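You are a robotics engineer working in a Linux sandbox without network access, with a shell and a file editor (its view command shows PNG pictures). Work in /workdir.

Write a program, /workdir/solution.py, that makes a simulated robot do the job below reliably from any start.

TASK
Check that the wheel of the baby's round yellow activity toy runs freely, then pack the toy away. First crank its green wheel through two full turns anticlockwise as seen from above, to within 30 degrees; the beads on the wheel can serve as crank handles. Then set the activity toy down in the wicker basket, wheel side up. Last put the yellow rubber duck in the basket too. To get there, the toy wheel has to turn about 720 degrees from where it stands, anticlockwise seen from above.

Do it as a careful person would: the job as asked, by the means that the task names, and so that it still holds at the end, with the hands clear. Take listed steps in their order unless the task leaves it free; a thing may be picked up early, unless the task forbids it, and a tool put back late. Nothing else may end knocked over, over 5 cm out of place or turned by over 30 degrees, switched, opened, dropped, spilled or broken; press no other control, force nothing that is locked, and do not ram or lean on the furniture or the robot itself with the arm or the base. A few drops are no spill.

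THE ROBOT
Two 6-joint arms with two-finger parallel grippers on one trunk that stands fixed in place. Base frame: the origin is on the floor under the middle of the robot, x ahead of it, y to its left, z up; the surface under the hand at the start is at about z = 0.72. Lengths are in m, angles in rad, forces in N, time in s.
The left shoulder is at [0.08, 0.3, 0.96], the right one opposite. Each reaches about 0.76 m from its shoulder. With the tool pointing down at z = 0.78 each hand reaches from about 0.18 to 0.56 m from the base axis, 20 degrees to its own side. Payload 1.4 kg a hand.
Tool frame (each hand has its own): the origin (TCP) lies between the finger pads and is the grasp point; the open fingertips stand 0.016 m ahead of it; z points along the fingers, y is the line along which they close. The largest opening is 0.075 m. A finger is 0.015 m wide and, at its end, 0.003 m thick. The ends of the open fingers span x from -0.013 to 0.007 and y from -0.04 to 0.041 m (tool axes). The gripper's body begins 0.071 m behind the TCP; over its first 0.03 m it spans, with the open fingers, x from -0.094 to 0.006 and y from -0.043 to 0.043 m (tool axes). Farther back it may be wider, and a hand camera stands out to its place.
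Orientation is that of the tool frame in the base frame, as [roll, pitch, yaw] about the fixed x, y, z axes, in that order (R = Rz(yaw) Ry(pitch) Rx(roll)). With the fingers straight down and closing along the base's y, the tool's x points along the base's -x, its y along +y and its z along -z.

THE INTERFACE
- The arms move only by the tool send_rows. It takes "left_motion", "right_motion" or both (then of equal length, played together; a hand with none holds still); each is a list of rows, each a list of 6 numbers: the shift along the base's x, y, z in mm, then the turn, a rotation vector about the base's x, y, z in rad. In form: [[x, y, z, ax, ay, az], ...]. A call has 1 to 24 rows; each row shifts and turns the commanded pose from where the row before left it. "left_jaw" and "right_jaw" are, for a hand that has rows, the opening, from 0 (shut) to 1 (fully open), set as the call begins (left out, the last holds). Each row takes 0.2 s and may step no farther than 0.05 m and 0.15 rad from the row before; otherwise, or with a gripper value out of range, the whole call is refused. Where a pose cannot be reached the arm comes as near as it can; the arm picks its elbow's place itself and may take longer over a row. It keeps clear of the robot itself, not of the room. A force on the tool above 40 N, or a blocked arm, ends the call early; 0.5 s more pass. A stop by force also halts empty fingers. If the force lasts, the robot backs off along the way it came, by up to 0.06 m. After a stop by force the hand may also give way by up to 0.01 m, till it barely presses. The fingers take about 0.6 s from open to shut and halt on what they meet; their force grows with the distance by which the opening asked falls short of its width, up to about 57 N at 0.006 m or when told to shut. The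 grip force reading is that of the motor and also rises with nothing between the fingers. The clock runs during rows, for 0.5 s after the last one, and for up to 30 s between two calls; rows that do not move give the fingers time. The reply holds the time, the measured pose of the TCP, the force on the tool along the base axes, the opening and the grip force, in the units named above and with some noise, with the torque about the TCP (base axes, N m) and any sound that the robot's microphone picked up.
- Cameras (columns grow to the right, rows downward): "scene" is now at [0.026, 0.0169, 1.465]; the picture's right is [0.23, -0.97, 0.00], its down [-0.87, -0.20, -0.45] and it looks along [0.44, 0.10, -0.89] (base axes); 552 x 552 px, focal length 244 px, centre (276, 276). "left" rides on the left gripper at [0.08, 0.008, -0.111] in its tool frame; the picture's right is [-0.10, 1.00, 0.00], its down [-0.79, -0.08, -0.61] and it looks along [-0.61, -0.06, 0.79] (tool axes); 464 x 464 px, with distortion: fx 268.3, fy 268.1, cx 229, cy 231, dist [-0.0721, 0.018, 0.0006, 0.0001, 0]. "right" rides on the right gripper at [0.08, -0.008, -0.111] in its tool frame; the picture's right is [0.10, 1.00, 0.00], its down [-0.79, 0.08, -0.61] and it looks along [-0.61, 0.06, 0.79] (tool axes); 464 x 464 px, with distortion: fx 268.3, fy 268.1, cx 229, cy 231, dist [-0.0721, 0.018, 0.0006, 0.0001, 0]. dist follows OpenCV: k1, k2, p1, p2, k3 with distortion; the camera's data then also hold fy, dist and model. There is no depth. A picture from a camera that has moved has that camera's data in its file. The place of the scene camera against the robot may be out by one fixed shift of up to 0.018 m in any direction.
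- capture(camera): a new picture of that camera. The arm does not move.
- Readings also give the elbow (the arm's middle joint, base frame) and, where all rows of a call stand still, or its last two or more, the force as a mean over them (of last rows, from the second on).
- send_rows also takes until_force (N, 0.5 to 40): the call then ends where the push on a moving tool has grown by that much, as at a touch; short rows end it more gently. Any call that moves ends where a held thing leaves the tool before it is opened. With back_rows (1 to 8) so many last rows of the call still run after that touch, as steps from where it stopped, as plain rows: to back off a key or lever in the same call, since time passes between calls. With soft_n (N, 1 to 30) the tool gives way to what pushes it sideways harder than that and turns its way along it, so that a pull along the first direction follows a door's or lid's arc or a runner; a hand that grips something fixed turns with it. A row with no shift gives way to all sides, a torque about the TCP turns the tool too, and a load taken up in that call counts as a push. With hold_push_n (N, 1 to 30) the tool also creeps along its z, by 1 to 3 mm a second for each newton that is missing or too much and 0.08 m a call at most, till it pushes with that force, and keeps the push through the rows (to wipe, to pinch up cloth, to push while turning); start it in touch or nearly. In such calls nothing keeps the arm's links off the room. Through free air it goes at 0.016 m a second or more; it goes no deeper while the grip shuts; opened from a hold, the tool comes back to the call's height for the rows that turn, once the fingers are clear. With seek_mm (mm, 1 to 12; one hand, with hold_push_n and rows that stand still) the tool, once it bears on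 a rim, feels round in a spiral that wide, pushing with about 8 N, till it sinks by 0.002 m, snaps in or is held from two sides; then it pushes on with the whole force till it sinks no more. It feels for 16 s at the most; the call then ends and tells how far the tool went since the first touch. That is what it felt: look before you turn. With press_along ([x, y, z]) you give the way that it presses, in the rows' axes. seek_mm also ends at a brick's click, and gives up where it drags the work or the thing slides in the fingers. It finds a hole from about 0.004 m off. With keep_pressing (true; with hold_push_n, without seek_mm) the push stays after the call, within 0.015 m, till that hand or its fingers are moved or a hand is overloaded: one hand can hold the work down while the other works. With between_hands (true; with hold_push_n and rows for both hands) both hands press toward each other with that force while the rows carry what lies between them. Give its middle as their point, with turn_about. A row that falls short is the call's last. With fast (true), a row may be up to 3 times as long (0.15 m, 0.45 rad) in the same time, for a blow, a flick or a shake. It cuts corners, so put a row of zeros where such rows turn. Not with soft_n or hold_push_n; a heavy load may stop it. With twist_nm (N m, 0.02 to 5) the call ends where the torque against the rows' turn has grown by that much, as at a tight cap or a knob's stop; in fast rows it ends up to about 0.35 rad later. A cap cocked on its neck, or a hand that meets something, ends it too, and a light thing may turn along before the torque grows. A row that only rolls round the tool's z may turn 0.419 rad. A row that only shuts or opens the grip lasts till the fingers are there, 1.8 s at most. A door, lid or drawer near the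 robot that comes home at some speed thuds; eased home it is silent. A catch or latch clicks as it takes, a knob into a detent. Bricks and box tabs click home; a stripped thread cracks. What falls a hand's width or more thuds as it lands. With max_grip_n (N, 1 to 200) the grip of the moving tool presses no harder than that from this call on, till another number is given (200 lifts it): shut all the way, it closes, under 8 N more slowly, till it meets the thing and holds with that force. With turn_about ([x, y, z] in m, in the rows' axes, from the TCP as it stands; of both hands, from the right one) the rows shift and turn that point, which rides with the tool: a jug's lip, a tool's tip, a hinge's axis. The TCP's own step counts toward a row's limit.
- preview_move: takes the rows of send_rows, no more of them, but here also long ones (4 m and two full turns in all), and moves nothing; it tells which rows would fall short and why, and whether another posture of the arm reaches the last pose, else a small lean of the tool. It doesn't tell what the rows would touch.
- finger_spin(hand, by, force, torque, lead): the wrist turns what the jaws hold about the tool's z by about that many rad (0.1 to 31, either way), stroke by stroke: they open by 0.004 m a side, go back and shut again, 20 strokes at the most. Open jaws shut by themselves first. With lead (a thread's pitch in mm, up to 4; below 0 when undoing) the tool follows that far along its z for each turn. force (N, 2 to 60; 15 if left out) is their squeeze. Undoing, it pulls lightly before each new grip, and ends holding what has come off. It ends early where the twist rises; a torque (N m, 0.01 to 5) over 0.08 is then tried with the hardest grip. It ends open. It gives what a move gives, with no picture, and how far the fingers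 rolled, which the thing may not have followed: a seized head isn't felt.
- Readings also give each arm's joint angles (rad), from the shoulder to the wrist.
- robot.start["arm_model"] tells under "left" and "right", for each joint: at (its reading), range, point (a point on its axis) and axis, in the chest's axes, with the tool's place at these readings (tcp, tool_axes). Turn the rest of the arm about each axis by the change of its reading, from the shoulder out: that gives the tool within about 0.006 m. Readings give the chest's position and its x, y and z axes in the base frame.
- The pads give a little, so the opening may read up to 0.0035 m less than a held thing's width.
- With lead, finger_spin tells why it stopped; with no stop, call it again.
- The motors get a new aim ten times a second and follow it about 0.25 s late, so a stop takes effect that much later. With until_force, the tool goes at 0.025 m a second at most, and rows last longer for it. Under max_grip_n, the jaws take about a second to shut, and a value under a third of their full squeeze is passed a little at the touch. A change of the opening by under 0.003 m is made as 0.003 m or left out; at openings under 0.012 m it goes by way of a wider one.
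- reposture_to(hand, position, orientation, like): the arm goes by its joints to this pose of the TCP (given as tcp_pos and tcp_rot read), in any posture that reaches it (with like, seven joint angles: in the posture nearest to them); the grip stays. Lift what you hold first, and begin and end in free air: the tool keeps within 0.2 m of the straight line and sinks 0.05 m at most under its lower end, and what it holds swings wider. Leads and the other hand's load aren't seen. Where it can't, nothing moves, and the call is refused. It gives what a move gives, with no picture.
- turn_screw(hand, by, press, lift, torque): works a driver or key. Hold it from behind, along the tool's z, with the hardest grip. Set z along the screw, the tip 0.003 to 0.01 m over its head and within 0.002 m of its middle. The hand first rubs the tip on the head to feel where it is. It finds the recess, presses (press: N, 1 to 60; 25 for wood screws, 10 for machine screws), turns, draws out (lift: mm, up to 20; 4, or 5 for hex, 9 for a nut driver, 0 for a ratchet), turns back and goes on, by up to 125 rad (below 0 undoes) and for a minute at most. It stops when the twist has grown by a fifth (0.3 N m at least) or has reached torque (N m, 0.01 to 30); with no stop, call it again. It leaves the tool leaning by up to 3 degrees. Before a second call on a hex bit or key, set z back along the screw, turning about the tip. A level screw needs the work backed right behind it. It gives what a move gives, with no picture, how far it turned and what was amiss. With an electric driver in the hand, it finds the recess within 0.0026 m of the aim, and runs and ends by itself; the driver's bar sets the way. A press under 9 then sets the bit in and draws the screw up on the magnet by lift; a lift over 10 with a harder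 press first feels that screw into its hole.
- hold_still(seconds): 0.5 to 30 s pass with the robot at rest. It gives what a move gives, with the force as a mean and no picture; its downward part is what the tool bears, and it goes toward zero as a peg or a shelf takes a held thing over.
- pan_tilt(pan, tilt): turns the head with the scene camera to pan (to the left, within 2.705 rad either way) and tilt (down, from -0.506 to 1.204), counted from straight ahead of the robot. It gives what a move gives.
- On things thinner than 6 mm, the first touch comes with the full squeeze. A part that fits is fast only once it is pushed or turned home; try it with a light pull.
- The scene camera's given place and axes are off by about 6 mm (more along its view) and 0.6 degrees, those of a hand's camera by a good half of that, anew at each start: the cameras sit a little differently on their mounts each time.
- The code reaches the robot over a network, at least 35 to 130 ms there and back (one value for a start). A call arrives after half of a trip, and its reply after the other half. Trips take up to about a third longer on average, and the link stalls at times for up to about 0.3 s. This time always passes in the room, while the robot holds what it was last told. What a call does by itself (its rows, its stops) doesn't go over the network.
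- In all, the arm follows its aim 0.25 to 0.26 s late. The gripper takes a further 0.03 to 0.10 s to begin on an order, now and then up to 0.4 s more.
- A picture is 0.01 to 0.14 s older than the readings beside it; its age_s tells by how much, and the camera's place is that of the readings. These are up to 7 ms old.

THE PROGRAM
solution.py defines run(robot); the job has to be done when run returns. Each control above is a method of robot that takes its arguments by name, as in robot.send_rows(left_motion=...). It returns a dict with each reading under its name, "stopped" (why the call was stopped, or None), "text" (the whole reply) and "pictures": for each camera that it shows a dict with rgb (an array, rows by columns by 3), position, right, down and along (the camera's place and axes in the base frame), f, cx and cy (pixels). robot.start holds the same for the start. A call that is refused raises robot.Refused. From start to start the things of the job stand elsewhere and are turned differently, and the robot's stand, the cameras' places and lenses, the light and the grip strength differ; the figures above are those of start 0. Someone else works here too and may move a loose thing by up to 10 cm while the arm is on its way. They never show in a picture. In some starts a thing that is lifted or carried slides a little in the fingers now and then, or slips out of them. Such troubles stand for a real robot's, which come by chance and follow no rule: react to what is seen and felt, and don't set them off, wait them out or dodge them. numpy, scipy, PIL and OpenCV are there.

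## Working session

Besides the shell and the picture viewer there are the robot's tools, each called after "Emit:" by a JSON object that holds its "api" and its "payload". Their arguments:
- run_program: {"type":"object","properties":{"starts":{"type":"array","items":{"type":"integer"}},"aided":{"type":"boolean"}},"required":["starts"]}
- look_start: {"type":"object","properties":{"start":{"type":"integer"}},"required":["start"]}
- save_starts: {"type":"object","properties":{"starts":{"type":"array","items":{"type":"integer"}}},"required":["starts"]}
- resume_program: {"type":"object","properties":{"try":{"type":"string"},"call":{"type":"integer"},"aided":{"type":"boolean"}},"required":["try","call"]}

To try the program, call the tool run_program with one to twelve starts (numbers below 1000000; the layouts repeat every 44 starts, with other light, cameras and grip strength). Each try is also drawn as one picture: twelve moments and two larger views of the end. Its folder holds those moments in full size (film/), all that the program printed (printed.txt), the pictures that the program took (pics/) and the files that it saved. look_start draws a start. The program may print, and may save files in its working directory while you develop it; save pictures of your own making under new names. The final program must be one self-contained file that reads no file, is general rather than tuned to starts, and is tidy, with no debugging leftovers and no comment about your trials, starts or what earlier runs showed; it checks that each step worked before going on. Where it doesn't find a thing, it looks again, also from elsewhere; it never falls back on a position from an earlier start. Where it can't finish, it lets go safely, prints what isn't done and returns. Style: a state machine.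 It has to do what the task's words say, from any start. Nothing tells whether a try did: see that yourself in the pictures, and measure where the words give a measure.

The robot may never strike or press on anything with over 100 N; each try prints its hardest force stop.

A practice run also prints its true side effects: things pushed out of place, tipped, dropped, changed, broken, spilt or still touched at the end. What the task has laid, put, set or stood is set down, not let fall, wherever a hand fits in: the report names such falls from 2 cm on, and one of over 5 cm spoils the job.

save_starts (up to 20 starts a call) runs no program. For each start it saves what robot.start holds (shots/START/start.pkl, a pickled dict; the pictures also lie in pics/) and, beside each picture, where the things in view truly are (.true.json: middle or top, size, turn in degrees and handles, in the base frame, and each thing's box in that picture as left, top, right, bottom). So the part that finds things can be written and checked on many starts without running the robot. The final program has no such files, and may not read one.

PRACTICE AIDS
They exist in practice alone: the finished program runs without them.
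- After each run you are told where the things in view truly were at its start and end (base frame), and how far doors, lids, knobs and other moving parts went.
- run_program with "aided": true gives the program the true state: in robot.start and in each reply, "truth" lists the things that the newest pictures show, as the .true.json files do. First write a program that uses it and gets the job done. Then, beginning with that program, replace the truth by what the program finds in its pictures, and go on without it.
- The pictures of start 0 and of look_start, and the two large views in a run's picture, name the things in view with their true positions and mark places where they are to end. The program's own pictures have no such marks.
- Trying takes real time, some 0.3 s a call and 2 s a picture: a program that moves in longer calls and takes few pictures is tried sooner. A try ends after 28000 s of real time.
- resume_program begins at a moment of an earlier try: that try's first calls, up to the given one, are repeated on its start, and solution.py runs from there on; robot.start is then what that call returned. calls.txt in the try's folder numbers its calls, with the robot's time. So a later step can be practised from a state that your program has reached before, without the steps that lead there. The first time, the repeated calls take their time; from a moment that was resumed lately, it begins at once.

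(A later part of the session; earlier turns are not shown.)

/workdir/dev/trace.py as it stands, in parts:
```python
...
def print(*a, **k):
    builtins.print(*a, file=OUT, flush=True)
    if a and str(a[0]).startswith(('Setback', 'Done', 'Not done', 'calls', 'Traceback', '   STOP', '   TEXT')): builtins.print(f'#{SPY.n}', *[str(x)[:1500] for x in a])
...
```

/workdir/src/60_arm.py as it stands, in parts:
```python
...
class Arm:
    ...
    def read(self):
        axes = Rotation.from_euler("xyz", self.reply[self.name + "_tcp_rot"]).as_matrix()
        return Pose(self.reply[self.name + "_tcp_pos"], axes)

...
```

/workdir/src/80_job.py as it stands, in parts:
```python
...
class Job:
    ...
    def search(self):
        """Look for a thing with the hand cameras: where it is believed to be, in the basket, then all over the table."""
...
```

Emit:
{"api": "run_program", "payload": {"starts": [44,45,46,47,48,49,50,51,52,53,54,55], "aided": true}}

```text
start 44: the program ran to its end; ended at 618 s after 540 calls; force stops 0; side effects: none; picture: runs/012_start44/film.png
truly, at the start (base frame, m): toy wheel middle [0.562, -0.077, 0.759], turned to 0.0 degrees (shut 0.0, open 180.0); baby activity toy middle [0.561, -0.079, 0.736], turned 154.0 degrees; wicker basket top [0.361, 0.223, 0.728], turned 10.0 degrees; rubber duck middle [0.572, -0.269, 0.758], turned 16.0 degrees; wicker basket middle [0.361, 0.223, 0.785], turned 10.0 degrees; toy car middle [0.35, -0.42, 0.751], turned -90.0 degrees; right toy key middle [0.537, -0.025, 0.754], slid to -0.0 (shut 0.0, open 0.003); screwdriver middle [0.718, 0.351, 0.733], turned 42.0 degrees; left toy key middle [0.618, -0.065, 0.754], slid to -0.0 (shut 0.0, open 0.003); screwdriver middle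 [0.68, -0.568, 0.731], turned 84.0 degrees; loose right pink cabinet door middle [0.692, 0.627, 0.855], turned 132.0 degrees
truly, at the end (base frame, m): toy wheel middle [0.313, 0.215, 0.767], turned to 719.4 degrees (shut 0.0, open 180.0); baby activity toy middle [0.313, 0.213, 0.744], turned -178.0 degrees; wicker basket top [0.361, 0.223, 0.728], turned 10.0 degrees; rubber duck middle [0.446, 0.278, 0.766], turned 72.0 degrees; wicker basket middle [0.361, 0.223, 0.785], turned 10.0 degrees; toy car middle [0.35, -0.42, 0.751], turned -90.0 degrees; right toy key middle [0.267, 0.249, 0.762], slid to -0.0 (shut 0.0, open 0.003); left toy key middle [0.357, 0.253, 0.762], slid to -0.0 (shut 0.0, open 0.003)
truly, parts that move: toy wheel turns from 0 (shut) to 180 (open) degrees: 0 at the start, -0.2 to 720.8 on the way, 719.4 at the end; right toy key slides from 0 (shut) to 3 (open) mm: -0 at the start, -0 to -0 on the way, -0 at the end; left toy key slides from 0 (shut) to 3 (open) mm: -0 at the start, -0 to -0 on the way, -0 at the end; left orange cabinet door turns from 0 (shut) to 150 (open) degrees: 0 at the start, 0 to 0 on the way, 0 at the end; loose left panel upper front barb slides from 0 (shut) to 4 (open) mm: -0 at the start, -0 to -0 on the way, -0 at the end; loose right panel upper rear barb slides from 0 (shut) to 4 (open) mm: -0 at the start, -0 to -0 on the way, -0 at the end; right pink door pivot pin slides from 0 (shut) to 8 (open) mm: -0 at the start, -0 to -0 on the way, -0 at the end; right orange cabinet door turns from 0 (shut) to 150 (open) degrees: 0 at the start, 0 to 0 on the way, 0 at the end
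#70 Setback: the wheel did not follow the hand
#102 Setback: the wheel did not follow the hand
#474    STOP stopped in row 6 (left hand): the held thing left the tool; the commanded pose is now the measured one
#474    TEXT ['stopped in row 6 (left hand): the held thing left the tool; the commanded pose is now the measured one']
#474 Setback: the left arm stopped in row 6 (left hand): the held thing left the tool; the commanded pose is now the measured one
#540 Done: the wheel turned 720 degrees; the toy and the duck are in the basket.
#540 calls 540 time 617.8 cpu 25

start 45: the program ran to its end; ended at 595 s after 523 calls; force stops 0; side effects: none; picture: runs/012_start45/film.png
truly, at the start (base frame, m): toy wheel middle [0.549, -0.192, 0.759], turned to 0.0 degrees (shut 0.0, open 180.0); baby activity toy middle [0.549, -0.19, 0.736], turned 6.0 degrees; wicker basket top [0.435, 0.203, 0.728], turned 66.0 degrees; rubber duck middle [0.504, -0.396, 0.758], turned 144.0 degrees; wicker basket middle [0.435, 0.203, 0.785], turned 66.0 degrees; toy car middle [0.4, -0.42, 0.751], turned -90.0 degrees; left toy key middle [0.508, -0.233, 0.754], slid to -0.0 (shut 0.0, open 0.003); right toy key middle [0.598, -0.223, 0.754], slid to -0.0 (shut 0.0, open 0.003); screwdriver middle [0.768, 0.351, 0.733], turned 42.0 degrees; screwdriver middle [0.73, -0.568, 0.731], turned 84.0 degrees
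truly, at the end (base frame, m): toy wheel middle [0.417, 0.155, 0.767], turned to 721.1 degrees (shut 0.0, open 180.0); baby activity toy middle [0.416, 0.154, 0.744], turned 153.0 degrees; wicker basket top [0.435, 0.203, 0.728], turned 66.0 degrees; rubber duck middle [0.503, 0.28, 0.766], turned 102.0 degrees; wicker basket middle [0.435, 0.203, 0.785], turned 66.0 degrees; toy car middle [0.4, -0.42, 0.751], turned -90.0 degrees
truly, parts that move: toy wheel turns from 0 (shut) to 180 (open) degrees: 0 at the start, -0.4 to 721.1 on the way, 721.1 at the end; left toy key slides from 0 (shut) to 3 (open) mm: -0 at the start, -0 to -0 on the way, -0 at the end; right toy key slides from 0 (shut) to 3 (open) mm: -0 at the start, -0 to -0 on the way, -0 at the end; left teal door handle screw turns from 0 (shut) to 720 (open) degrees: -0 at the start, -0 to -0 on the way, -0 at the end; left teal door pivot pin slides from 0 (shut) to 8 (open) mm: -0 at the start, -0 to -0 on the way, -0 at the end; left pink door handle screw turns from 0 (shut) to 720 (open) degrees: -0 at the start, -0 to -0 on the way, -0 at the end
#408 Setback: the basket's place is unclear
#523 Done: the wheel turned 721 degrees; the toy and the duck are in the basket.
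#523 calls 523 time 595.2 cpu 23

start 46: the program ran to its end; ended at 496 s after 426 calls; force stops 0; side effects: none; picture: runs/012_start46/film.png
truly, at the start (base frame, m): toy wheel middle [0.292, -0.132, 0.759], turned to 0.0 degrees (shut 0.0, open 180.0); baby activity toy middle [0.291, -0.134, 0.736], turned 154.0 degrees; wicker basket top [0.382, 0.208, 0.728], turned -144.0 degrees; rubber duck middle [0.608, -0.23, 0.758], turned -52.0 degrees; wicker basket middle [0.382, 0.208, 0.785], turned -144.0 degrees; toy car middle [0.35, -0.42, 0.751], turned -90.0 degrees; left toy key middle [0.348, -0.12, 0.754], slid to -0.0 (shut 0.0, open 0.003); right toy key middle [0.267, -0.08, 0.754], slid to -0.0 (shut 0.0, open 0.003); screwdriver middle [0.718, 0.351, 0.733], turned 42.0 degrees; screwdriver middle [0.68, -0.568, 0.731], turned 84.0 degrees; loose right pink cabinet door middle [0.692, 0.627, 0.855], turned 132.0 degrees
truly, at the end (base frame, m): toy wheel middle [0.345, 0.173, 0.767], turned to 720.9 degrees (shut 0.0, open 180.0); baby activity toy middle [0.344, 0.175, 0.744], turned 38.0 degrees; wicker basket top [0.382, 0.208, 0.728], turned -144.0 degrees; rubber duck middle [0.459, 0.274, 0.766], turned -97.0 degrees; wicker basket middle [0.382, 0.208, 0.785], turned -144.0 degrees; toy car middle [0.35, -0.42, 0.751], turned -90.0 degrees
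truly, parts that move: toy wheel turns from 0 (shut) to 180 (open) degrees: 0 at the start, -0.2 to 720.9 on the way, 720.9 at the end; left toy key slides from 0 (shut) to 3 (open) mm: -0 at the start, -0 to -0 on the way, -0 at the end; right toy key slides from 0 (shut) to 3 (open) mm: -0 at the start, -0 to -0 on the way, -0 at the end; right orange cabinet door turns from 0 (shut) to 150 (open) degrees: 0 at the start, 0 to 0 on the way, 0 at the end; left orange cabinet door turns from 0 (shut) to 150 (open) degrees: 0 at the start, 0 to 0 on the way, 0 at the end
#63 Setback: the wheel did not follow the hand
#199    STOP stopped in row 5 (left hand): the held thing left the tool; the commanded pose is now the measured one
#199    TEXT ['stopped in row 5 (left hand): the held thing left the tool; the commanded pose is now the measured one']
#199 Setback: the left arm stopped in row 5 (left hand): the held thing left the tool; the commanded pose is now the measured one
#225    STOP stopped in row 6 (left hand): the held thing left the tool; the commanded pose is now the measured one
#225    TEXT ['stopped in row 6 (left hand): the held thing left the tool; the commanded pose is now the measured one']
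#225 Setback: the left arm stopped in row 6 (left hand): the held thing left the tool; the commanded pose is now the measured one
#426 Done: the wheel turned 721 degrees; the toy and the duck are in the basket.
#426 calls 426 time 496.0 cpu 26

start 47: the program ran to its end; ended at 589 s after 500 calls; force stops 0; side effects: none; picture: runs/012_start47/film.png
truly, at the start (base frame, m): toy wheel middle [0.459, -0.182, 0.759], turned to 0.0 degrees (shut 0.0, open 180.0); baby activity toy middle [0.461, -0.182, 0.736], turned -101.0 degrees; wicker basket top [0.443, 0.291, 0.728], turned -3.0 degrees; rubber duck middle [0.656, -0.298, 0.758], turned 116.0 degrees; wicker basket middle [0.443, 0.291, 0.785], turned -3.0 degrees; right toy key middle [0.415, -0.219, 0.754], slid to -0.0 (shut 0.0, open 0.003); toy car middle [0.45, -0.37, 0.751], turned -90.0 degrees; left toy key middle [0.432, -0.131, 0.754], slid to -0.0 (shut 0.0, open 0.003); screwdriver middle [0.818, 0.401, 0.733], turned 42.0 degrees
truly, at the end (base frame, m): toy wheel middle [0.497, 0.285, 0.767], turned to 713.1 degrees (shut 0.0, open 180.0); baby activity toy middle [0.495, 0.285, 0.744], turned 90.0 degrees; wicker basket top [0.443, 0.291, 0.728], turned -3.0 degrees; rubber duck middle [0.348, 0.321, 0.766], turned -65.0 degrees; wicker basket middle [0.443, 0.291, 0.785], turned -3.0 degrees; toy car middle [0.45, -0.37, 0.751], turned -90.0 degrees
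truly, parts that move: toy wheel turns from 0 (shut) to 180 (open) degrees: 0 at the start, 0 to 719.7 on the way, 713.1 at the end; right toy key slides from 0 (shut) to 3 (open) mm: -0 at the start, -0 to -0 on the way, -0 at the end; left toy key slides from 0 (shut) to 3 (open) mm: -0 at the start, -0 to -0 on the way, -0 at the end; left teal door pivot pin slides from 0 (shut) to 8 (open) mm: -0 at the start, -0 to -0 on the way, -0 at the end; left teal door handle screw turns from 0 (shut) to 720 (open) degrees: -0 at the start, -0 to -0 on the way, -0 at the end; left pink door pivot pin slides from 0 (shut) to 8 (open) mm: -0 at the start, -0 to -0 on the way, -0 at the end; left pink door handle screw turns from 0 (shut) to 720 (open) degrees: -0 at the start, -0 to -0 on the way, -0 at the end; right orange cabinet door turns from 0 (shut) to 150 (open) degrees: 0 at the start, 0 to 0 on the way, 0 at the end
#37 Setback: the wheel did not follow the hand
#93 Setback: the wheel did not follow the hand
#167 Setback: the wheel did not follow the hand
#303    STOP stopped in row 6 (left hand): the held thing left the tool; the commanded pose is now the measured one
#303    TEXT ['stopped in row 6 (left hand): the held thing left the tool; the commanded pose is now the measured one']
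#303 Setback: the left arm stopped in row 6 (left hand): the held thing left the tool; the commanded pose is now the measured one
#304    STOP stopped in row 1 (left hand): the held thing left the tool; the commanded pose is now the measured one
#304    TEXT ['stopped in row 1 (left hand): the held thing left the tool; the commanded pose is now the measured one']
#304 Setback: the left arm stopped in row 1 (left hand): the held thing left the tool; the commanded pose is now the measured one
#396    STOP stopped in row 5 (right hand): the held thing left the tool; the commanded pose is now the measured one
#396    TEXT ['stopped in row 5 (right hand): the held thing left the tool; the commanded pose is now the measured one']
#396 Setback: the right arm stopped in row 5 (right hand): the held thing left the tool; the commanded pose is now the measured one
#500 Done: the wheel turned 713 degrees; the toy and the duck are in the basket.
#500 calls 500 time 588.5 cpu 31

start 48: the program ran to its end; ended at 505 s after 445 calls; force stops 0; side effects: none; picture: runs/012_start48/film.png
truly, at the start (base frame, m): toy wheel middle [0.603, -0.18, 0.759], turned to 0.0 degrees (shut 0.0, open 180.0); baby activity toy middle [0.604, -0.178, 0.736], turned -37.0 degrees; wicker basket top [0.474, 0.214, 0.728], turned -180.0 degrees; rubber duck middle [0.716, -0.399, 0.758], turned 37.0 degrees; wicker basket middle [0.474, 0.214, 0.785], turned -180.0 degrees; toy car middle [0.45, -0.47, 0.751], turned -90.0 degrees; right toy key middle [0.617, -0.235, 0.754], slid to -0.0 (shut 0.0, open 0.003); right pink door pivot pin middle [0.608, 0.55, 0.866], slid to -0.0 (shut 0.0, open 0.008); right pink door handle screw middle [0.641, 0.533, 0.884],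 turned to 0.0 degrees (shut 0.0, open 720.0); screwdriver middle [0.818, 0.301, 0.733], turned 42.0 degrees; right teal door pivot pin middle [0.678, 0.614, 0.759], slid to -0.0 (shut 0.0, open 0.008)
truly, at the end (base frame, m): toy wheel middle [0.528, 0.21, 0.767], turned to 714.6 degrees (shut 0.0, open 180.0); baby activity toy middle [0.526, 0.21, 0.744], turned 89.0 degrees; wicker basket top [0.474, 0.214, 0.728], turned -179.0 degrees; rubber duck middle [0.382, 0.225, 0.766], turned 93.0 degrees; wicker basket middle [0.474, 0.214, 0.785], turned -179.0 degrees; toy car middle [0.45, -0.47, 0.751], turned -90.0 degrees
truly, parts that move: toy wheel turns from 0 (shut) to 180 (open) degrees: 0 at the start, -0.3 to 715.6 on the way, 714.6 at the end; right toy key slides from 0 (shut) to 3 (open) mm: -0 at the start, -0 to -0 on the way, -0 at the end; right pink door pivot pin slides from 0 (shut) to 8 (open) mm: -0 at the start, -0 to -0 on the way, -0 at the end; right pink door handle screw turns from 0 (shut) to 720 (open) degrees: 0 at the start, 0 to 0 on the way, 0 at the end; right teal door pivot pin slides from 0 (shut) to 8 (open) mm: -0 at the start, -0 to -0 on the way, -0 at the end; left toy key slides from 0 (shut) to 3 (open) mm: -0 at the start, -0 to -0 on the way, -0 at the end; left teal door pivot pin slides from 0 (shut) to 8 (open) mm: -0 at the start, -0 to -0 on the way, -0 at the end; left teal door handle screw turns from 0 (shut) to 720 (open) degrees: -0 at the start, -0 to -0 on the way, -0 at the end
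#46    STOP stopped in row 11 (right hand): the held thing left the tool; the commanded pose is now the measured one
#46    TEXT ['stopped in row 11 (right hand): the held thing left the tool; the commanded pose is now the measured one']
#46 Setback: the right arm stopped in row 11 (right hand): the held thing left the tool; the commanded pose is now the measured one
#262    STOP stopped in row 7 (right hand): the held thing left the tool; the commanded pose is now the measured one
#262    TEXT ['stopped in row 7 (right hand): the held thing left the tool; the commanded pose is now the measured one']
#262 Setback: the right arm stopped in row 7 (right hand): the held thing left the tool; the commanded pose is now the measured one
#382 Setback: the rubber duck is not in view
#445 Done: the wheel turned 714 degrees; the toy and the duck are in the basket.
#445 calls 445 time 504.8 cpu 26

start 49: the program ran to its end; ended at 318 s after 292 calls; force stops 0; side effects: none; picture: runs/012_start49/film.png
truly, at the start (base frame, m): toy wheel middle [0.46, -0.003, 0.759], turned to 0.0 degrees (shut 0.0, open 180.0); baby activity toy middle [0.46, -0.005, 0.736], turned -173.0 degrees; wicker basket top [0.428, 0.356, 0.728], turned 167.0 degrees; rubber duck middle [0.522, -0.175, 0.758], turned 139.0 degrees; wicker basket middle [0.428, 0.356, 0.785], turned 167.0 degrees; toy car middle [0.35, -0.32, 0.751], turned -90.0 degrees; right toy key middle [0.411, 0.027, 0.754], slid to -0.0 (shut 0.0, open 0.003); left toy key middle [0.5, 0.038, 0.754], slid to -0.0 (shut 0.0, open 0.003); left teal door handle screw middle [0.648, 0.582, 0.754], turned to -0.0 degrees (shut 0.0, open 720.0)
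truly, at the end (base frame, m): toy wheel middle [0.479, 0.343, 0.767], turned to 717.8 degrees (shut 0.0, open 180.0); baby activity toy middle [0.479, 0.341, 0.744], turned 167.0 degrees; wicker basket top [0.428, 0.356, 0.728], turned 167.0 degrees; rubber duck middle [0.336, 0.339, 0.766], turned 149.0 degrees; wicker basket middle [0.428, 0.356, 0.785], turned 167.0 degrees; toy car middle [0.35, -0.32, 0.751], turned -90.0 degrees; cabinet top panel middle [0.334, -0.815, 0.74], turned -94.0 degrees; right toy key middle [0.444, 0.389, 0.762], slid to -0.0 (shut 0.0, open 0.003)
truly, parts that move: toy wheel turns from 0 (shut) to 180 (open) degrees: 0 at the start, 0 to 721.6 on the way, 717.8 at the end; right toy key slides from 0 (shut) to 3 (open) mm: -0 at the start, -0 to -0 on the way, -0 at the end; left toy key slides from 0 (shut) to 3 (open) mm: -0 at the start, -0 to -0 on the way, -0 at the end; left teal door handle screw turns from 0 (shut) to 720 (open) degrees: -0 at the start, -0 to -0 on the way, -0 at the end; right pink door handle screw turns from 0 (shut) to 720 (open) degrees: 0 at the start, 0 to 0 on the way, 0 at the end; right pink door pivot pin slides from 0 (shut) to 8 (open) mm: -0 at the start, -0 to -0 on the way, -0 at the end; left pink door pivot pin slides from 0 (shut) to 8 (open) mm: -0 at the start, -0 to -0 on the way, -0 at the end; left teal door pivot pin slides from 0 (shut) to 8 (open) mm: -0 at the start, -0 to -0 on the way, -0 at the end
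#292 Done: the wheel turned 718 degrees; the toy and the duck are in the basket.
#292 calls 292 time 318.3 cpu 14

start 50: the program ran to its end; ended at 338 s after 306 calls; force stops 0; side effects: none; picture: runs/012_start50/film.png
truly, at the start (base frame, m): toy wheel middle [0.384, -0.165, 0.759], turned to 0.0 degrees (shut 0.0, open 180.0); baby activity toy middle [0.382, -0.165, 0.736], turned 76.0 degrees; wicker basket top [0.414, 0.199, 0.728], turned -98.0 degrees; rubber duck middle [0.586, -0.264, 0.758], turned 21.0 degrees; wicker basket middle [0.414, 0.199, 0.785], turned -98.0 degrees; left toy key middle [0.408, -0.218, 0.754], slid to -0.0 (shut 0.0, open 0.003); toy car middle [0.35, -0.42, 0.751], turned -90.0 degrees; right toy key middle [0.43, -0.131, 0.754], slid to -0.0 (shut 0.0, open 0.003); screwdriver middle [0.718, 0.351, 0.733], turned 42.0 degrees; screwdriver middle [0.68, -0.568, 0.731], turned 84.0 degrees; loose right pink cabinet door middle [0.692, 0.627, 0.855], turned 132.0 degrees
truly, at the end (base frame, m): toy wheel middle [0.41, 0.151, 0.767], turned to 717.4 degrees (shut 0.0, open 180.0); baby activity toy middle [0.408, 0.151, 0.744], turned 84.0 degrees; wicker basket top [0.414, 0.199, 0.728], turned -98.0 degrees; rubber duck middle [0.423, 0.298, 0.766], turned 48.0 degrees; wicker basket middle [0.414, 0.199, 0.785], turned -98.0 degrees; toy car middle [0.35, -0.42, 0.751], turned -90.0 degrees
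truly, parts that move: toy wheel turns from 0 (shut) to 180 (open) degrees: 0 at the start, 0 to 717.5 on the way, 717.4 at the end; left toy key slides from 0 (shut) to 3 (open) mm: -0 at the start, -0 to -0 on the way, -0 at the end; right toy key slides from 0 (shut) to 3 (open) mm: -0 at the start, -0 to -0 on the way, -0 at the end; right orange cabinet door turns from 0 (shut) to 150 (open) degrees: 0 at the start, 0 to 0 on the way, 0 at the end; left orange cabinet door turns from 0 (shut) to 150 (open) degrees: 0 at the start, 0 to 0 on the way, 0 at the end
#306 Done: the wheel turned 718 degrees; the toy and the duck are in the basket.
#306 calls 306 time 338.4 cpu 17

start 51: the program ran to its end; ended at 493 s after 390 calls; force stops 0; side effects: none; picture: runs/012_start51/film.png
truly, at the start (base frame, m): toy wheel middle [0.392, -0.045, 0.759], turned to 0.0 degrees (shut 0.0, open 180.0); baby activity toy middle [0.392, -0.043, 0.736], turned -5.0 degrees; wicker basket top [0.388, 0.225, 0.728], turned -178.0 degrees; rubber duck middle [0.58, -0.268, 0.758], turned 2.0 degrees; wicker basket middle [0.388, 0.225, 0.785], turned -178.0 degrees; toy car middle [0.3, -0.32, 0.751], turned -90.0 degrees; right toy key middle [0.434, -0.085, 0.754], slid to -0.0 (shut 0.0, open 0.003); left toy key middle [0.344, -0.077, 0.754], slid to -0.0 (shut 0.0, open 0.003); screwdriver middle [0.63, -0.468, 0.731], turned 84.0 degrees; screwdriver middle [0.668, 0.451, 0.733], turned 42.0 degrees; left teal door pivot pin middle [0.604, 0.547, 0.733], slid to -0.0 (shut 0.0, open 0.008); left teal door handle screw middle [0.598, 0.582, 0.754], turned to -0.0 degrees (shut 0.0, open 720.0); left pink door pivot pin middle [0.647,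 0.577, 0.785], slid to -0.0 (shut 0.0, open 0.008)
truly, at the end (base frame, m): toy wheel middle [0.453, 0.23, 0.767], turned to 710.2 degrees (shut 0.0, open 180.0); baby activity toy middle [0.453, 0.232, 0.744], turned 2.0 degrees; wicker basket top [0.401, 0.23, 0.728], turned -180.0 degrees; rubber duck middle [0.315, 0.18, 0.766], turned -73.0 degrees; wicker basket middle [0.401, 0.23, 0.785], turned -180.0 degrees; toy car middle [0.3, -0.32, 0.751], turned -90.0 degrees; cabinet top panel middle [0.284, -0.815, 0.74], turned -94.0 degrees
truly, parts that move: toy wheel turns from 0 (shut) to 180 (open) degrees: 0 at the start, 0 to 711.9 on the way, 710.2 at the end; right toy key slides from 0 (shut) to 3 (open) mm: -0 at the start, -0 to -0 on the way, -0 at the end; left toy key slides from 0 (shut) to 3 (open) mm: -0 at the start, -0 to -0 on the way, -0 at the end; left teal door pivot pin slides from 0 (shut) to 8 (open) mm: -0 at the start, -0 to -0 on the way, -0 at the end; left teal door handle screw turns from 0 (shut) to 720 (open) degrees: -0 at the start, -0 to -0 on the way, -0 at the end; left pink door pivot pin slides from 0 (shut) to 8 (open) mm: -0 at the start, -0 to -0 on the way, -0 at the end; left orange cabinet door turns from 0 (shut) to 150 (open) degrees: 0 at the start, 0 to 0 on the way, 0 at the end; right orange cabinet door turns from 0 (shut) to 150 (open) degrees: 0 at the start, 0 to 0 on the way, 0 at the end
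#200 Setback: the left arm did not get where it was sent
#203 Setback: the left arm did not get where it was sent
#209 Setback: the left arm did not get where it was sent
#212 Setback: the left arm did not get where it was sent
#218 Setback: the left arm did not get where it was sent
#221 Setback: the left arm did not get where it was sent
#227 Setback: the left arm did not get where it was sent
#230 Setback: the left arm did not get where it was sent
#236 Setback: the left arm did not get where it was sent
#239 Setback: the left arm did not get where it was sent
#310    STOP stopped in row 5 (left hand): the held thing left the tool; the commanded pose is now the measured one
#310    TEXT ['stopped in row 5 (left hand): the held thing left the tool; the commanded pose is now the measured one']
#310 Setback: the left arm stopped in row 5 (left hand): the held thing left the tool; the commanded pose is now the measured one
#390 Done: the wheel turned 710 degrees; the toy and the duck are in the basket.
#390 calls 390 time 493.1 cpu 40

start 52: the program ran to its end; ended at 358 s after 307 calls; force stops 0; side effects: none; picture: runs/012_start52/film.png
truly, at the start (base frame, m): toy wheel middle [0.429, -0.075, 0.759], turned to 0.0 degrees (shut 0.0, open 180.0); baby activity toy middle [0.427, -0.075, 0.736], turned 104.0 degrees; wicker basket top [0.482, 0.285, 0.728], turned 0.0 degrees; rubber duck middle [0.667, -0.264, 0.758], turned -102.0 degrees; wicker basket middle [0.482, 0.285, 0.785], turned 0.0 degrees; toy car middle [0.45, -0.37, 0.751], turned -90.0 degrees; left toy key middle [0.475, -0.109, 0.754], slid to -0.0 (shut 0.0, open 0.003); right toy key middle [0.453, -0.022, 0.754], slid to -0.0 (shut 0.0, open 0.003); screwdriver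 middle [0.818, 0.401, 0.733], turned 42.0 degrees
truly, at the end (base frame, m): toy wheel middle [0.538, 0.285, 0.767], turned to 712.5 degrees (shut 0.0, open 180.0); baby activity toy middle [0.538, 0.283, 0.744], turned -179.0 degrees; wicker basket top [0.482, 0.285, 0.728], turned 0.0 degrees; rubber duck middle [0.389, 0.303, 0.766], turned -160.0 degrees; wicker basket middle [0.482, 0.285, 0.785], turned 0.0 degrees; toy car middle [0.45, -0.37, 0.751], turned -90.0 degrees
truly, parts that move: toy wheel turns from 0 (shut) to 180 (open) degrees: 0 at the start, -0.2 to 718.9 on the way, 712.5 at the end; left toy key slides from 0 (shut) to 3 (open) mm: -0 at the start, -0 to -0 on the way, -0 at the end; right toy key slides from 0 (shut) to 3 (open) mm: -0 at the start, -0 to -0 on the way, -0 at the end; left teal door pivot pin slides from 0 (shut) to 8 (open) mm: -0 at the start, -0 to -0 on the way, -0 at the end; right orange cabinet door turns from 0 (shut) to 150 (open) degrees: 0 at the start, 0 to 0 on the way, 0 at the end; right pink door pivot pin slides from 0 (shut) to 8 (open) mm: -0 at the start, -0 to -0 on the way, -0 at the end
#307 Done: the wheel turned 712 degrees; the toy and the duck are in the basket.
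#307 calls 307 time 357.5 cpu 17

start 53: the program ran to its end; ended at 414 s after 271 calls; force stops 0; side effects: none; picture: runs/012_start53/film.png
truly, at the start (base frame, m): toy wheel middle [0.286, -0.281, 0.759], turned to 0.0 degrees (shut 0.0, open 180.0); baby activity toy middle [0.285, -0.282, 0.736], turned 134.0 degrees; wicker basket top [0.494, -0.062, 0.728], turned -44.0 degrees; rubber duck middle [0.172, -0.528, 0.758], turned -112.0 degrees; wicker basket middle [0.494, -0.062, 0.785], turned -44.0 degrees; left toy key middle [0.344, -0.288, 0.754], slid to -0.0 (shut 0.0, open 0.003); right toy key middle [0.281, -0.223, 0.754], slid to -0.0 (shut 0.0, open 0.003); microfibre cloth middle [0.731, -0.491, 0.726], its own corners [[0.685, -0.389, 0.723], [0.603, -0.501, 0.732], [0.796, -0.458, 0.728], [0.859, -0.479, 0.724]], 62% lying open; toy car middle [0.021, -0.474, 0.751], turned -135.0 degrees
truly, at the end (base frame, m): toy wheel middle [0.454, -0.03, 0.767], turned to 723.2 degrees (shut 0.0, open 180.0); baby activity toy middle [0.452, -0.032, 0.745], turned 135.0 degrees; wicker basket top [0.494, -0.062, 0.728], turned -44.0 degrees; rubber duck middle [0.172, -0.528, 0.758], turned -112.0 degrees; wicker basket middle [0.494, -0.062, 0.785], turned -44.0 degrees; toy car middle [0.021, -0.474, 0.751], turned -135.0 degrees; screwdriver middle [0.15, -0.812, 0.731], turned 39.0 degrees
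truly, parts that move: toy wheel turns from 0 (shut) to 180 (open) degrees: 0 at the start, 0 to 723.2 on the way, 723.2 at the end; left toy key slides from 0 (shut) to 3 (open) mm: -0 at the start, -0 to -0 on the way, -0 at the end; right toy key slides from 0 (shut) to 3 (open) mm: -0 at the start, -0 to -0 on the way, -0 at the end; left teal door pivot pin slides from 0 (shut) to 8 (open) mm: -0 at the start, -0 to -0 on the way, -0 at the end; right orange cabinet door turns from 0 (shut) to 150 (open) degrees: 0 at the start, 0 to 0 on the way, 0 at the end; left orange cabinet door turns from 0 (shut) to 150 (open) degrees: 0 at the start, 0 to 0 on the way, 0 at the end; left pink door pivot pin slides from 0 (shut) to 8 (open) mm: -0 at the start, -0 to -0 on the way, -0 at the end; left pink door handle screw turns from 0 (shut) to 720 (open) degrees: -0 at the start, -0 to -0 on the way, -0 at the end
#143 Setback: the rubber duck is not in view
#152 Setback: the rubber duck is not in view
#161 Setback: the rubber duck is not in view
#170 Setback: the rubber duck is not in view
#179 Setback: the rubber duck is not in view
#188 Setback: the rubber duck is not in view
#197 Setback: the rubber duck is not in view
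#206 Setback: the rubber duck is not in view
#215 Setback: the rubber duck is not in view
#224 Setback: the rubber duck is not in view
#233 Setback: the rubber duck is not in view
#242 Setback: the rubber duck is not in view
#251 Setback: the rubber duck is not in view
#260 Setback: the rubber duck is not in view
#269 Setback: the rubber duck is not in view
#271 Not done: putting the duck in the basket
#271 calls 271 time 414.2 cpu 78

start 54: the program ran to its end; ended at 363 s after 326 calls; force stops 0; side effects: none; picture: runs/012_start54/film.png
truly, at the start (base frame, m): toy wheel middle [0.404, -0.123, 0.759], turned to 0.0 degrees (shut 0.0, open 180.0); baby activity toy middle [0.404, -0.125, 0.736], turned -177.0 degrees; wicker basket top [0.411, 0.3, 0.728], turned 149.0 degrees; rubber duck middle [0.654, -0.227, 0.758], turned -158.0 degrees; wicker basket middle [0.411, 0.3, 0.785], turned 149.0 degrees; toy car middle [0.4, -0.32, 0.751], turned -90.0 degrees; right toy key middle [0.357, -0.089, 0.754], slid to -0.0 (shut 0.0, open 0.003); left toy key middle [0.447, -0.085, 0.754], slid to -0.0 (shut 0.0, open 0.003); screwdriver middle [0.73, -0.468, 0.731], turned 84.0 degrees; screwdriver middle [0.768, 0.451, 0.733], turned 42.0 degrees
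truly, at the end (base frame, m): toy wheel middle [0.46, 0.286, 0.767], turned to 719.1 degrees (shut 0.0, open 180.0); baby activity toy middle [0.46, 0.284, 0.744], turned 154.0 degrees; wicker basket top [0.411, 0.3, 0.728], turned 149.0 degrees; rubber duck middle [0.316, 0.33, 0.766], turned 111.0 degrees; wicker basket middle [0.411, 0.3, 0.785], turned 149.0 degrees; toy car middle [0.4, -0.32, 0.751], turned -90.0 degrees; right toy key middle [0.436, 0.338, 0.762], slid to -0.0 (shut 0.0, open 0.003); cabinet top panel middle [0.384, -0.815, 0.74], turned -94.0 degrees
truly, parts that move: toy wheel turns from 0 (shut) to 180 (open) degrees: 0 at the start, 0 to 725.5 on the way, 719.1 at the end; right toy key slides from 0 (shut) to 3 (open) mm: -0 at the start, -0 to -0 on the way, -0 at the end; left toy key slides from 0 (shut) to 3 (open) mm: -0 at the start, -0 to -0 on the way, -0 at the end; right orange cabinet door turns from 0 (shut) to 150 (open) degrees: 0 at the start, 0 to 0 on the way, 0 at the end
#164    STOP stopped in row 5 (right hand): the held thing left the tool; the commanded pose is now the measured one
#164    TEXT ['stopped in row 5 (right hand): the held thing left the tool; the commanded pose is now the measured one']
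#164 Setback: the right arm stopped in row 5 (right hand): the held thing left the tool; the commanded pose is now the measured one
#204    STOP stopped in row 2 (left hand): the held thing left the tool; the commanded pose is now the measured one
#204    TEXT ['heard: click', 'stopped in row 2 (left hand): the held thing left the tool; the commanded pose is now the measured one']
#204 Setback: the left arm stopped in row 2 (left hand): the held thing left the tool; the commanded pose is now the measured one
#326 Done: the wheel turned 719 degrees; the toy and the duck are in the basket.
#326 calls 326 time 363.0 cpu 23

start 55: the program ran to its end; ended at 352 s after 303 calls; force stops 0; side effects: none; picture: runs/012_start55/film.png
truly, at the start (base frame, m): toy wheel middle [0.415, -0.105, 0.759], turned to 0.0 degrees (shut 0.0, open 180.0); baby activity toy middle [0.415, -0.103, 0.736], turned 0.0 degrees; wicker basket top [0.408, 0.239, 0.728], turned -14.0 degrees; rubber duck middle [0.692, -0.289, 0.758], turned -158.0 degrees; wicker basket middle [0.408, 0.239, 0.785], turned -14.0 degrees; toy car middle [0.4, -0.42, 0.751], turned -90.0 degrees; left toy key middle [0.37, -0.141, 0.754], slid to -0.0 (shut 0.0, open 0.003); right toy key middle [0.46, -0.141, 0.754], slid to -0.0 (shut 0.0, open 0.003); screwdriver middle [0.768, 0.351, 0.733], turned 42.0 degrees; screwdriver middle [0.73, -0.568, 0.731], turned 84.0 degrees
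truly, at the end (base frame, m): toy wheel middle [0.459, 0.228, 0.767], turned to 715.1 degrees (shut 0.0, open 180.0); baby activity toy middle [0.459, 0.23, 0.744], turned -8.0 degrees; wicker basket top [0.408, 0.239, 0.728], turned -14.0 degrees; rubber duck middle [0.318, 0.254, 0.766], turned -56.0 degrees; wicker basket middle [0.408, 0.239, 0.785], turned -14.0 degrees; toy car middle [0.4, -0.42, 0.751], turned -90.0 degrees
truly, parts that move: toy wheel turns from 0 (shut) to 180 (open) degrees: 0 at the start, 0 to 716.3 on the way, 715.1 at the end; left toy key slides from 0 (shut) to 3 (open) mm: -0 at the start, -0 to -0 on the way, -0 at the end; right toy key slides from 0 (shut) to 3 (open) mm: -0 at the start, -0 to -0 on the way, -0 at the end; right orange cabinet door turns from 0 (shut) to 150 (open) degrees: 0 at the start, 0 to 0 on the way, 0 at the end; left orange cabinet door turns from 0 (shut) to 150 (open) degrees: 0 at the start, 0 to 0 on the way, 0 at the end
#303 Done: the wheel turned 715 degrees; the toy and the duck are in the basket.
#303 calls 303 time 352.0 cpu 21
```

```bash
cd /workdir && cat > dev/tr.sh <<'EOF'
#!/bin/bash
# tr.sh RUN from to
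awk -v a=$2 -v b=$3 '/^\[/{n=$0; sub(/^\[ */,"",n); n=n+0} n>=a && n<=b' /workdir/runs/$1/trace.txt | grep -v "TEXT \['stopped\|^      basket (" | sed 's/  */ /g; s/\[ /[/g' | cut -c1-${4:-215}
EOF
chmod +x dev/tr.sh; dev/tr.sh 012_start47 15 100; echo; dev/tr.sh 012_start46 40 70
```

```text
[17 24.2] decide
 plan right activity toy cost 3.0 yaw -97 tilt 0 stroke 180 stop False
[17 24.2] approach
 #22 toy q 0.92 at [0.457 -0.177 0.739] yaw -98 lean 0.0 in tool [-1. 3. 71.9] miss [-1.7 -1.4 59.7] turned 0.0 skew [0.3 3.6] gap 0.0711 ([0.461, -0.182, 0.736], -101.0, 0, 0.0)
[22 27.3] grip
 #25 toy q 0.85 at [0.457 -0.176 0.738] yaw -98 lean 0.0 in tool [-1.4 -0.2 37.4] miss [0.4 -0.5 25.2] turned 0.0 skew [0.4 3.6] gap 0.0711 ([0.461, -0.182, 0.736], -101.0, 0, 0.0)
 #27 toy q 0.81 at [0.457 -0.176 0.738] yaw -98 lean 0.0 in tool [-1.9 1. 18.4] miss [-0.9 -0.3 6.3] turned 0.0 skew [0.5 3.6] gap 0.0711 ([0.461, -0.182, 0.736], -101.0, 0, 0.0)
 #30 toy q 0.78 at [0.457 -0.176 0.738] yaw -98 lean 0.0 in tool [-1.9 0.9 12.1] miss [-0.8 -0.3 -0.1] turned 0.0 skew [0.5 3.6] gap 0.0711 ([0.461, -0.182, 0.737], -101.0, 0, -0.0)
[31 34.5] crank
 #37 toy q 0.93 at [0.457 -0.178 0.739] yaw 30 lean 0.0 in tool [-3.5 -4.5 68.9] miss [-3. -5.2 56.8] turned 50.8 skew [-0.4 2.6] gap 0.0711 ([0.455, -0.183, 0.737], 28.0, 0, 50.8)
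Setback: the wheel did not follow the hand
[37 45.8] recover
[37 45.8] survey
 basket by head (array([0.445, 0.288, 0.72 ]), -2.7, 0.81)
[41 53.7] decide
 plan right activity toy cost 3.5 yaw -87 tilt 0 stroke 180 stop False
[41 53.7] approach
 #46 toy q 0.93 at [0.454 -0.18 0.739] yaw 30 lean 0.0 in tool [-5.6 -2.1 80.3] miss [2.3 3.1 68.1] turned 50.9 skew [0.2 3.6] gap 0.0711 ([0.455, -0.183, 0.737], 28.0, 0, 50.8)
[46 60.7] grip
 #49 toy q 0.83 at [0.454 -0.18 0.738] yaw 30 lean 0.0 in tool [-2.4 -1.3 38.4] miss [1. 0.7 26.2] turned 50.8 skew [0.3 3.6] gap 0.0711 ([0.455, -0.183, 0.737], 28.0, 0, 50.8)
 #57 toy q 0.77 at [0.454 -0.18 0.739] yaw 30 lean 0.0 in tool [-1.8 2.3 16.3] miss [-1.9 -0.9 4.1] turned 51.1 skew [0.2 3.6] gap 0.0711 ([0.455, -0.183, 0.737], 28.0, 0, 50.8)
 #62 toy q 0.77 at [0.454 -0.18 0.738] yaw 30 lean 0.0 in tool [-2.1 -0.8 13. ] miss [0.7 0.4 0.8] turned 51.2 skew [0.3 3.7] gap 0.0711 ([0.455, -0.183, 0.737], 28.0, 0, 50.8)
 #64 toy q 0.78 at [0.454 -0.181 0.738] yaw 30 lean 0.0 in tool [-1.5 -0.1 12. ] miss [0.3 -0.4 -0.2] turned 51.0 skew [0.2 3.7] gap 0.0711 ([0.455, -0.183, 0.737], 28.0, 0, 50.8)
[65 75.6] crank
 #71 toy q 0.94 at [0.453 -0.183 0.739] yaw 114 lean 0.0 in tool [-2. -4.5 68.6] miss [-2.7 -4.9 56.5] turned 147.6 skew [-0.4 2.6] gap 0.0708 ([0.449, -0.191, 0.737], 111.0, 0, 147.0)
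[71 86.9] decide
 plan right activity toy cost 3.0 yaw -107 tilt 0 stroke 180 stop False
[71 86.9] approach
 #77 toy q 0.91 at [0.45 -0.186 0.738] yaw 114 lean 0.0 in tool [-5.9 2.7 72.7] miss [0. 3.6 60.6] turned 147.5 skew [0.2 3.7] gap 0.0708 ([0.449, -0.191, 0.737], 111.0, 0, 147.0)
[77 96.1] grip
 #80 toy q 0.82 at [0.45 -0.187 0.738] yaw 113 lean 0.0 in tool [-3.8 0. 35.7] miss [0.1 1.7 23.5] turned 147.7 skew [0.3 3.7] gap 0.0708 ([0.449, -0.191, 0.737], 111.0, 0, 147.0)
 #83 toy q 0.78 at [0.449 -0.186 0.738] yaw 114 lean 0.0 in tool [-0. -0.2 17.6] miss [0.2 -2. 5.4] turned 147.6 skew [0.5 3.7] gap 0.0708 ([0.449, -0.191, 0.737], 111.0, 0, 147.0)
 #86 toy q 0.75 at [0.449 -0.185 0.738] yaw 114 lean 0.0 in tool [0.1 -0.3 12.1] miss [0.3 -2.1 -0.1] turned 147.6 skew [0.5 3.7] gap 0.0708 ([0.449, -0.191, 0.737], 111.0, 0, 147.0)
[87 104.1] crank
 #93 toy q 0.93 at [0.446 -0.184 0.739] yaw -137 lean 0.0 in tool [-0.9 -2.9 68.1] miss [-2.3 -3.3 55.9] turned 217.9 skew [-0.3 2.9] gap 0.0705 ([0.446, -0.191, 0.737], -140.0, 0, 217.7)
Setback: the wheel did not follow the hand
[93 115.4] recover
[93 115.4] survey
 basket by head (array([0.445, 0.288, 0.721]), -2.6, 0.81)
[97 123.0] decide
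 plan right activity toy cost 3.5 yaw -77 tilt 0 stroke 180 stop False
[97 123.0] approach
 #102 toy q 0.97 at [0.444 -0.186 0.738] yaw -137 lean 0.0 in tool [-5.1 0.7 83.1] miss [-1.1 1.5 70.9] turned 217.6 skew [0.1 3.7] gap 0.0705 ([0.446, -0.191, 0.737], -140.0, 0, 217.7)

[43 54.1] decide
 plan right activity toy cost 3.0 yaw -84 tilt 0 stroke 180 stop False
[43 54.1] approach
 #48 toy q 0.91 at [0.301 -0.134 0.733] yaw 156 lean 0.0 in tool [2.7 1.1 77.5] miss [1.9 -3.7 65.3] turned 171.1 skew [-3.2 -2.9] gap 0.0708 ([0.299, -0.132, 0.737], 161.0, 0, 171.1)
[48 56.8] grip
 #51 toy q 0.78 at [0.3 -0.134 0.734] yaw 156 lean 0.0 in tool [-1.1 0.3 35.2] miss [0.4 -0.7 23. ] turned 171.3 skew [-3.3 -3. ] gap 0.0708 ([0.299, -0.132, 0.737], 161.0, 0, 171.1)
 #54 toy q 0.72 at [0.3 -0.134 0.734] yaw 156 lean 0.0 in tool [-2.6 -0.2 17.8] miss [-0.2 0.5 5.6] turned 171.0 skew [-3.1 -3.1] gap 0.0708 ([0.299, -0.132, 0.737], 161.0, 0, 171.1)
 #56 toy q 0.72 at [0.3 -0.134 0.734] yaw 156 lean 0.0 in tool [-2.4 -0.3 12.3] miss [0. 0.5 0.1] turned 171.2 skew [-3. -2.9] gap 0.0708 ([0.299, -0.132, 0.737], 161.0, 0, 171.1)
[57 63.9] crank
 #63 toy q 0.96 at [0.303 -0.135 0.734] yaw -91 lean 0.0 in tool [-3.3 -3.3 71.7] miss [0.8 -4.7 59.6] turned 237.1 skew [-2.6 -2.7] gap 0.071 ([0.309, -0.122, 0.737], -86.0, 0, 237.2)
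Setback: the wheel did not follow the hand
[63 75.0] recover
[63 75.0] survey
 basket by head (array([0.386, 0.206, 0.725]), 36.3, 0.96)
[67 83.9] decide
 plan right activity toy cost 3.5 yaw -104 tilt 0 stroke 180 stop False
[67 83.9] approach
 #72 toy q 0.93 at [0.31 -0.127 0.733] yaw -91 lean 0.0 in tool [3.1 8.3 80.2] miss [-7.4 -7.5 67.8] turned 236.8 skew [-3.3 -3. ] gap 0.071 ([0.309, -0.122, 0.737], -86.0, 0, 237.2)
```

```bash
cd /workdir && cat > dev/t_strokes.py <<'EOF'
import glob,re,sys,numpy as np
rows=[]
for f in sorted(glob.glob('/workdir/runs/*/trace.txt')):
    r=f.split('/')[3]
    if r < (sys.argv[1] if len(sys.argv)>1 else '0'): continue
    L=open(f).read().split('\n'); plan=None
    for i,l in enumerate(L):
        if 'plan ' in l: plan=l.strip()
        if l.endswith('] crank') and 'turned' in L[i+1] and 'turned' in L[i-1]:
            tilt,stroke=map(float,re.search(r'tilt (\S+) stroke (\S+)',plan).groups())
            it=[float(x) for x in re.search(r'in tool \[(.*?)\]',L[i-1]).group(1).split()]
            ms=[float(x) for x in re.search(r'miss \[(.*?)\]',L[i-1]).group(1).split()]
            t0,t1=[float(re.search(r'turned (\S+)',L[k]).group(1)) for k in (i-1,i+1)]
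            depth=(3.8 if r[:3]=='012' else 3.2 if r[:3]<'012' else float(sys.argv[2]))-ms[2]
            if abs(stroke)>60: rows.append((tilt,depth,(t1-t0)/stroke,r))
for tilt in (0,8,16,24):
    R=[x for x in rows if x[0]==tilt]
    print('tilt',tilt)
    for lo in np.arange(1.0,5.5,0.4):
        v=[x[2] for x in R if lo<=x[1]<lo+0.4]
        if v: print('  depth %.1f-%.1f n=%d'%(lo,lo+.4,len(v)),' '.join('%.2f'%x for x in sorted(v)))
EOF
python3 dev/t_strokes.py 009
```

```text
tilt 0
  depth 2.2-2.6 n=1 1.01
  depth 2.6-3.0 n=4 0.98 0.99 1.01 1.02
  depth 3.0-3.4 n=9 0.71 0.99 0.99 0.99 1.00 1.01 1.01 1.01 1.01
  depth 3.4-3.8 n=23 0.37 0.53 0.95 0.96 0.99 0.99 0.99 0.99 1.00 1.00 1.00 1.00 1.00 1.00 1.00 1.00 1.00 1.00 1.01 1.01 1.02 1.03 1.03
  depth 3.8-4.2 n=22 0.22 0.28 0.39 0.49 0.54 0.93 0.98 0.99 0.99 0.99 1.00 1.00 1.00 1.00 1.00 1.00 1.01 1.02 1.02 1.02 1.03 1.04
  depth 4.2-4.6 n=13 0.87 0.87 0.89 0.93 0.99 1.00 1.00 1.00 1.01 1.01 1.01 1.02 1.02
  depth 4.6-5.0 n=1 1.04
tilt 8
  depth 2.2-2.6 n=2 0.96 0.98
  depth 2.6-3.0 n=5 0.97 0.97 0.99 1.00 1.00
  depth 3.0-3.4 n=4 0.96 0.98 0.99 1.00
  depth 3.4-3.8 n=9 0.52 0.75 0.85 0.95 0.96 0.99 0.99 1.00 1.02
  depth 3.8-4.2 n=5 0.23 0.95 0.98 0.99 1.01
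  depth 4.2-4.6 n=2 0.94 0.97
tilt 16
  depth 2.2-2.6 n=1 0.96
  depth 2.6-3.0 n=2 0.99 0.99
  depth 3.0-3.4 n=3 0.96 0.98 1.01
  depth 3.4-3.8 n=6 0.82 0.87 0.98 1.00 1.01 1.02
  depth 3.8-4.2 n=3 0.95 0.96 1.00
  depth 4.2-4.6 n=2 0.37 0.97
  depth 4.6-5.0 n=1 0.49
tilt 24
  depth 2.2-2.6 n=1 0.97
  depth 2.6-3.0 n=1 0.95
  depth 3.0-3.4 n=4 0.81 0.95 0.95 0.97
  depth 3.4-3.8 n=10 0.20 0.22 0.38 0.71 0.73 0.92 0.97 0.97 0.98 0.98
  depth 3.8-4.2 n=7 0.93 0.94 0.94 0.94 0.97 0.99 0.99
  depth 4.2-4.6 n=5 0.06 0.44 0.57 0.61 0.86
  depth 4.6-5.0 n=1 0.16
```

```bash
cd /workdir && dev/tr.sh 012_start48 25 52; echo; dev/tr.sh 012_start48 370 395; echo; dev/tr.sh 012_start45 375 412
```

```text
[42 44.5] lift
 #44 toy q 0.66 at [0.586 -0.186 0.743] yaw -35 lean 3.9 in tool [2.6 0.1 13.7] turned -0.3 skew [1.6 -3.5] gap 0.0562 ([0.582, -0.183, 0.748], -37.0, 4, -0.2)
[44 46.3] carry_to_table
 STOP stopped in row 11 (right hand): the held thing left the tool; the commanded pose is now the measured one
Setback: the right arm stopped in row 11 (right hand): the held thing left the tool; the commanded pose is now the measured one
[46 49.6] recover
[49 53.1] survey
 basket by head (array([0.475, 0.212, 0.721]), 0.9, 0.79)

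[370 396.5] decide
 plan left rubber duck cost 4.4 yaw -112 tilt 0 stroke 0 stop False
[370 396.5] approach
 #376 duck q 0.86 at [0.481 0.025 0.751] yaw 47 lean 0.0 in tool [56.4 -1.5 64.9] miss [-52.5 -31.2 61.3] gap 0.068 ([0.48, 0.019, 0.758], 47.0, 0, '')
[376 410.3] decide
 plan left rubber duck cost 6.3 yaw -59 tilt 16 stroke 0 stop False
[376 410.3] approach
 #381 rubber duck NOT SEEN ([0.48, 0.019, 0.758], 47.0, 0, '')
 #382 rubber duck NOT SEEN ([0.48, 0.019, 0.758], 47.0, 0, '')
Setback: the rubber duck is not in view
[382 416.4] recover
[382 416.4] survey
 basket by head (array([0.475, 0.212, 0.72 ]), 1.0, 0.69)
[386 425.6] decide
 plan left rubber duck cost 7.5 yaw -108 tilt 0 stroke 0 stop False
[386 425.6] approach
 #392 duck q 0.80 at [0.481 0.025 0.749] yaw 48 lean 0.0 in tool [1.4 -8.2 76.9] miss [0.3 -9.7 73.9] gap 0.068 ([0.48, 0.019, 0.758], 47.0, 0, '')
[392 439.6] grip
 #395 duck q 0.86 at [0.482 0.025 0.751] yaw 48 lean 0.0 in tool [-2.2 -0.2 26.6] miss [-1.4 -1.2 23.6] gap 0.068 ([0.48, 0.019, 0.758], 47.0, 0, '')
 #398 duck q 0.82 at [0.482 0.026 0.751] yaw 48 lean 0.0 in tool [-3.3 -0.5 8.7] miss [-0.2 -0.9 5.7] gap 0.068 ([0.48, 0.019, 0.758], 47.0, 0, '')
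 #403 duck q 0.77 at [0.482 0.026 0.751] yaw 48 lean 0.0 in tool [-3.8 0.5 3. ] miss [-0.5 0.2 0. ] gap 0.068 ([0.48, 0.019, 0.758], 47.0, 0, '')

[384 423.6] lift
 #386 duck q 0.78 at [0.396 -0.08 0.779] yaw 143 lean 2.8 in tool [-3.6 0.2 2.8] gap 0.0422 ([0.396, -0.079, 0.783], 144.0, 2, '')
[386 425.5] carry_to_basket
 #390 duck q 0.70 at [0.501 0.269 0.899] yaw 101 lean 14.8 in tool [-16.3 -1.1 10.9] gap 0.0422 ([0.5, 0.275, 0.916], 94.0, 0, '')
 basket by head (array([0.437, 0.2 , 0.724]), 65.2, 0.63)
 #394 duck q 0.66 at [0.465 0.295 0.91 ] yaw -178 lean 4.2 in tool [-12.6 -1.8 10.4] gap 0.0422 ([0.455, 0.296, 0.924], 174.0, 14, '')
 basket by head (array([0.438, 0.2 , 0.722]), 65.1, 0.6)
 #398 duck q 0.65 at [0.499 0.27 0.922] yaw -107 lean 10.3 in tool [-2.2 -0.3 3.3] gap 0.0422 ([0.498, 0.272, 0.93], -106.0, 10, '')
 basket by head (array([0.437, 0.2 , 0.724]), 65.2, 0.59)
 #403 duck q 0.74 at [0.505 0.27 0.903] yaw 110 lean 5.5 in tool [-7.9 -2.9 10.3] gap 0.0422 ([0.504, 0.273, 0.916], 104.0, 1, '')
 basket by head (array([0.437, 0.2 , 0.724]), 65.2, 0.61)
 #407 duck q 0.65 at [0.502 0.271 0.897] yaw 92 lean 8.1 in tool [-12.5 -4. 19.8] gap 0.0422 ([0.504, 0.278, 0.921], 84.0, 2, '')
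 basket by head (array([0.437, 0.2 , 0.724]), 65.2, 0.62)
Setback: the basket's place is unclear
[408 456.2] recover
 #409 duck q 0.65 at [0.501 0.27 0.895] yaw 92 lean 10.5 in tool [-14. -5.5 21.9] gap 0.0422 ([0.504, 0.278, 0.921], 84.0, 2, '')
 lowered: miss [0.6 -0.7 -14.3] trail [1.1 -0.2 14.7] z [24.2 19.1 17.1 13.8 9.7 6. 1.3 -3.1 -6.8 -10.2 -13.9 -14.1 -14.3] Fz [1.2, 0.2, 0.8, 1.3, 1.4, 1.7, 2.1, 1.0, 0.8, 1.6, 2.4, 2.7, 4.0]
```

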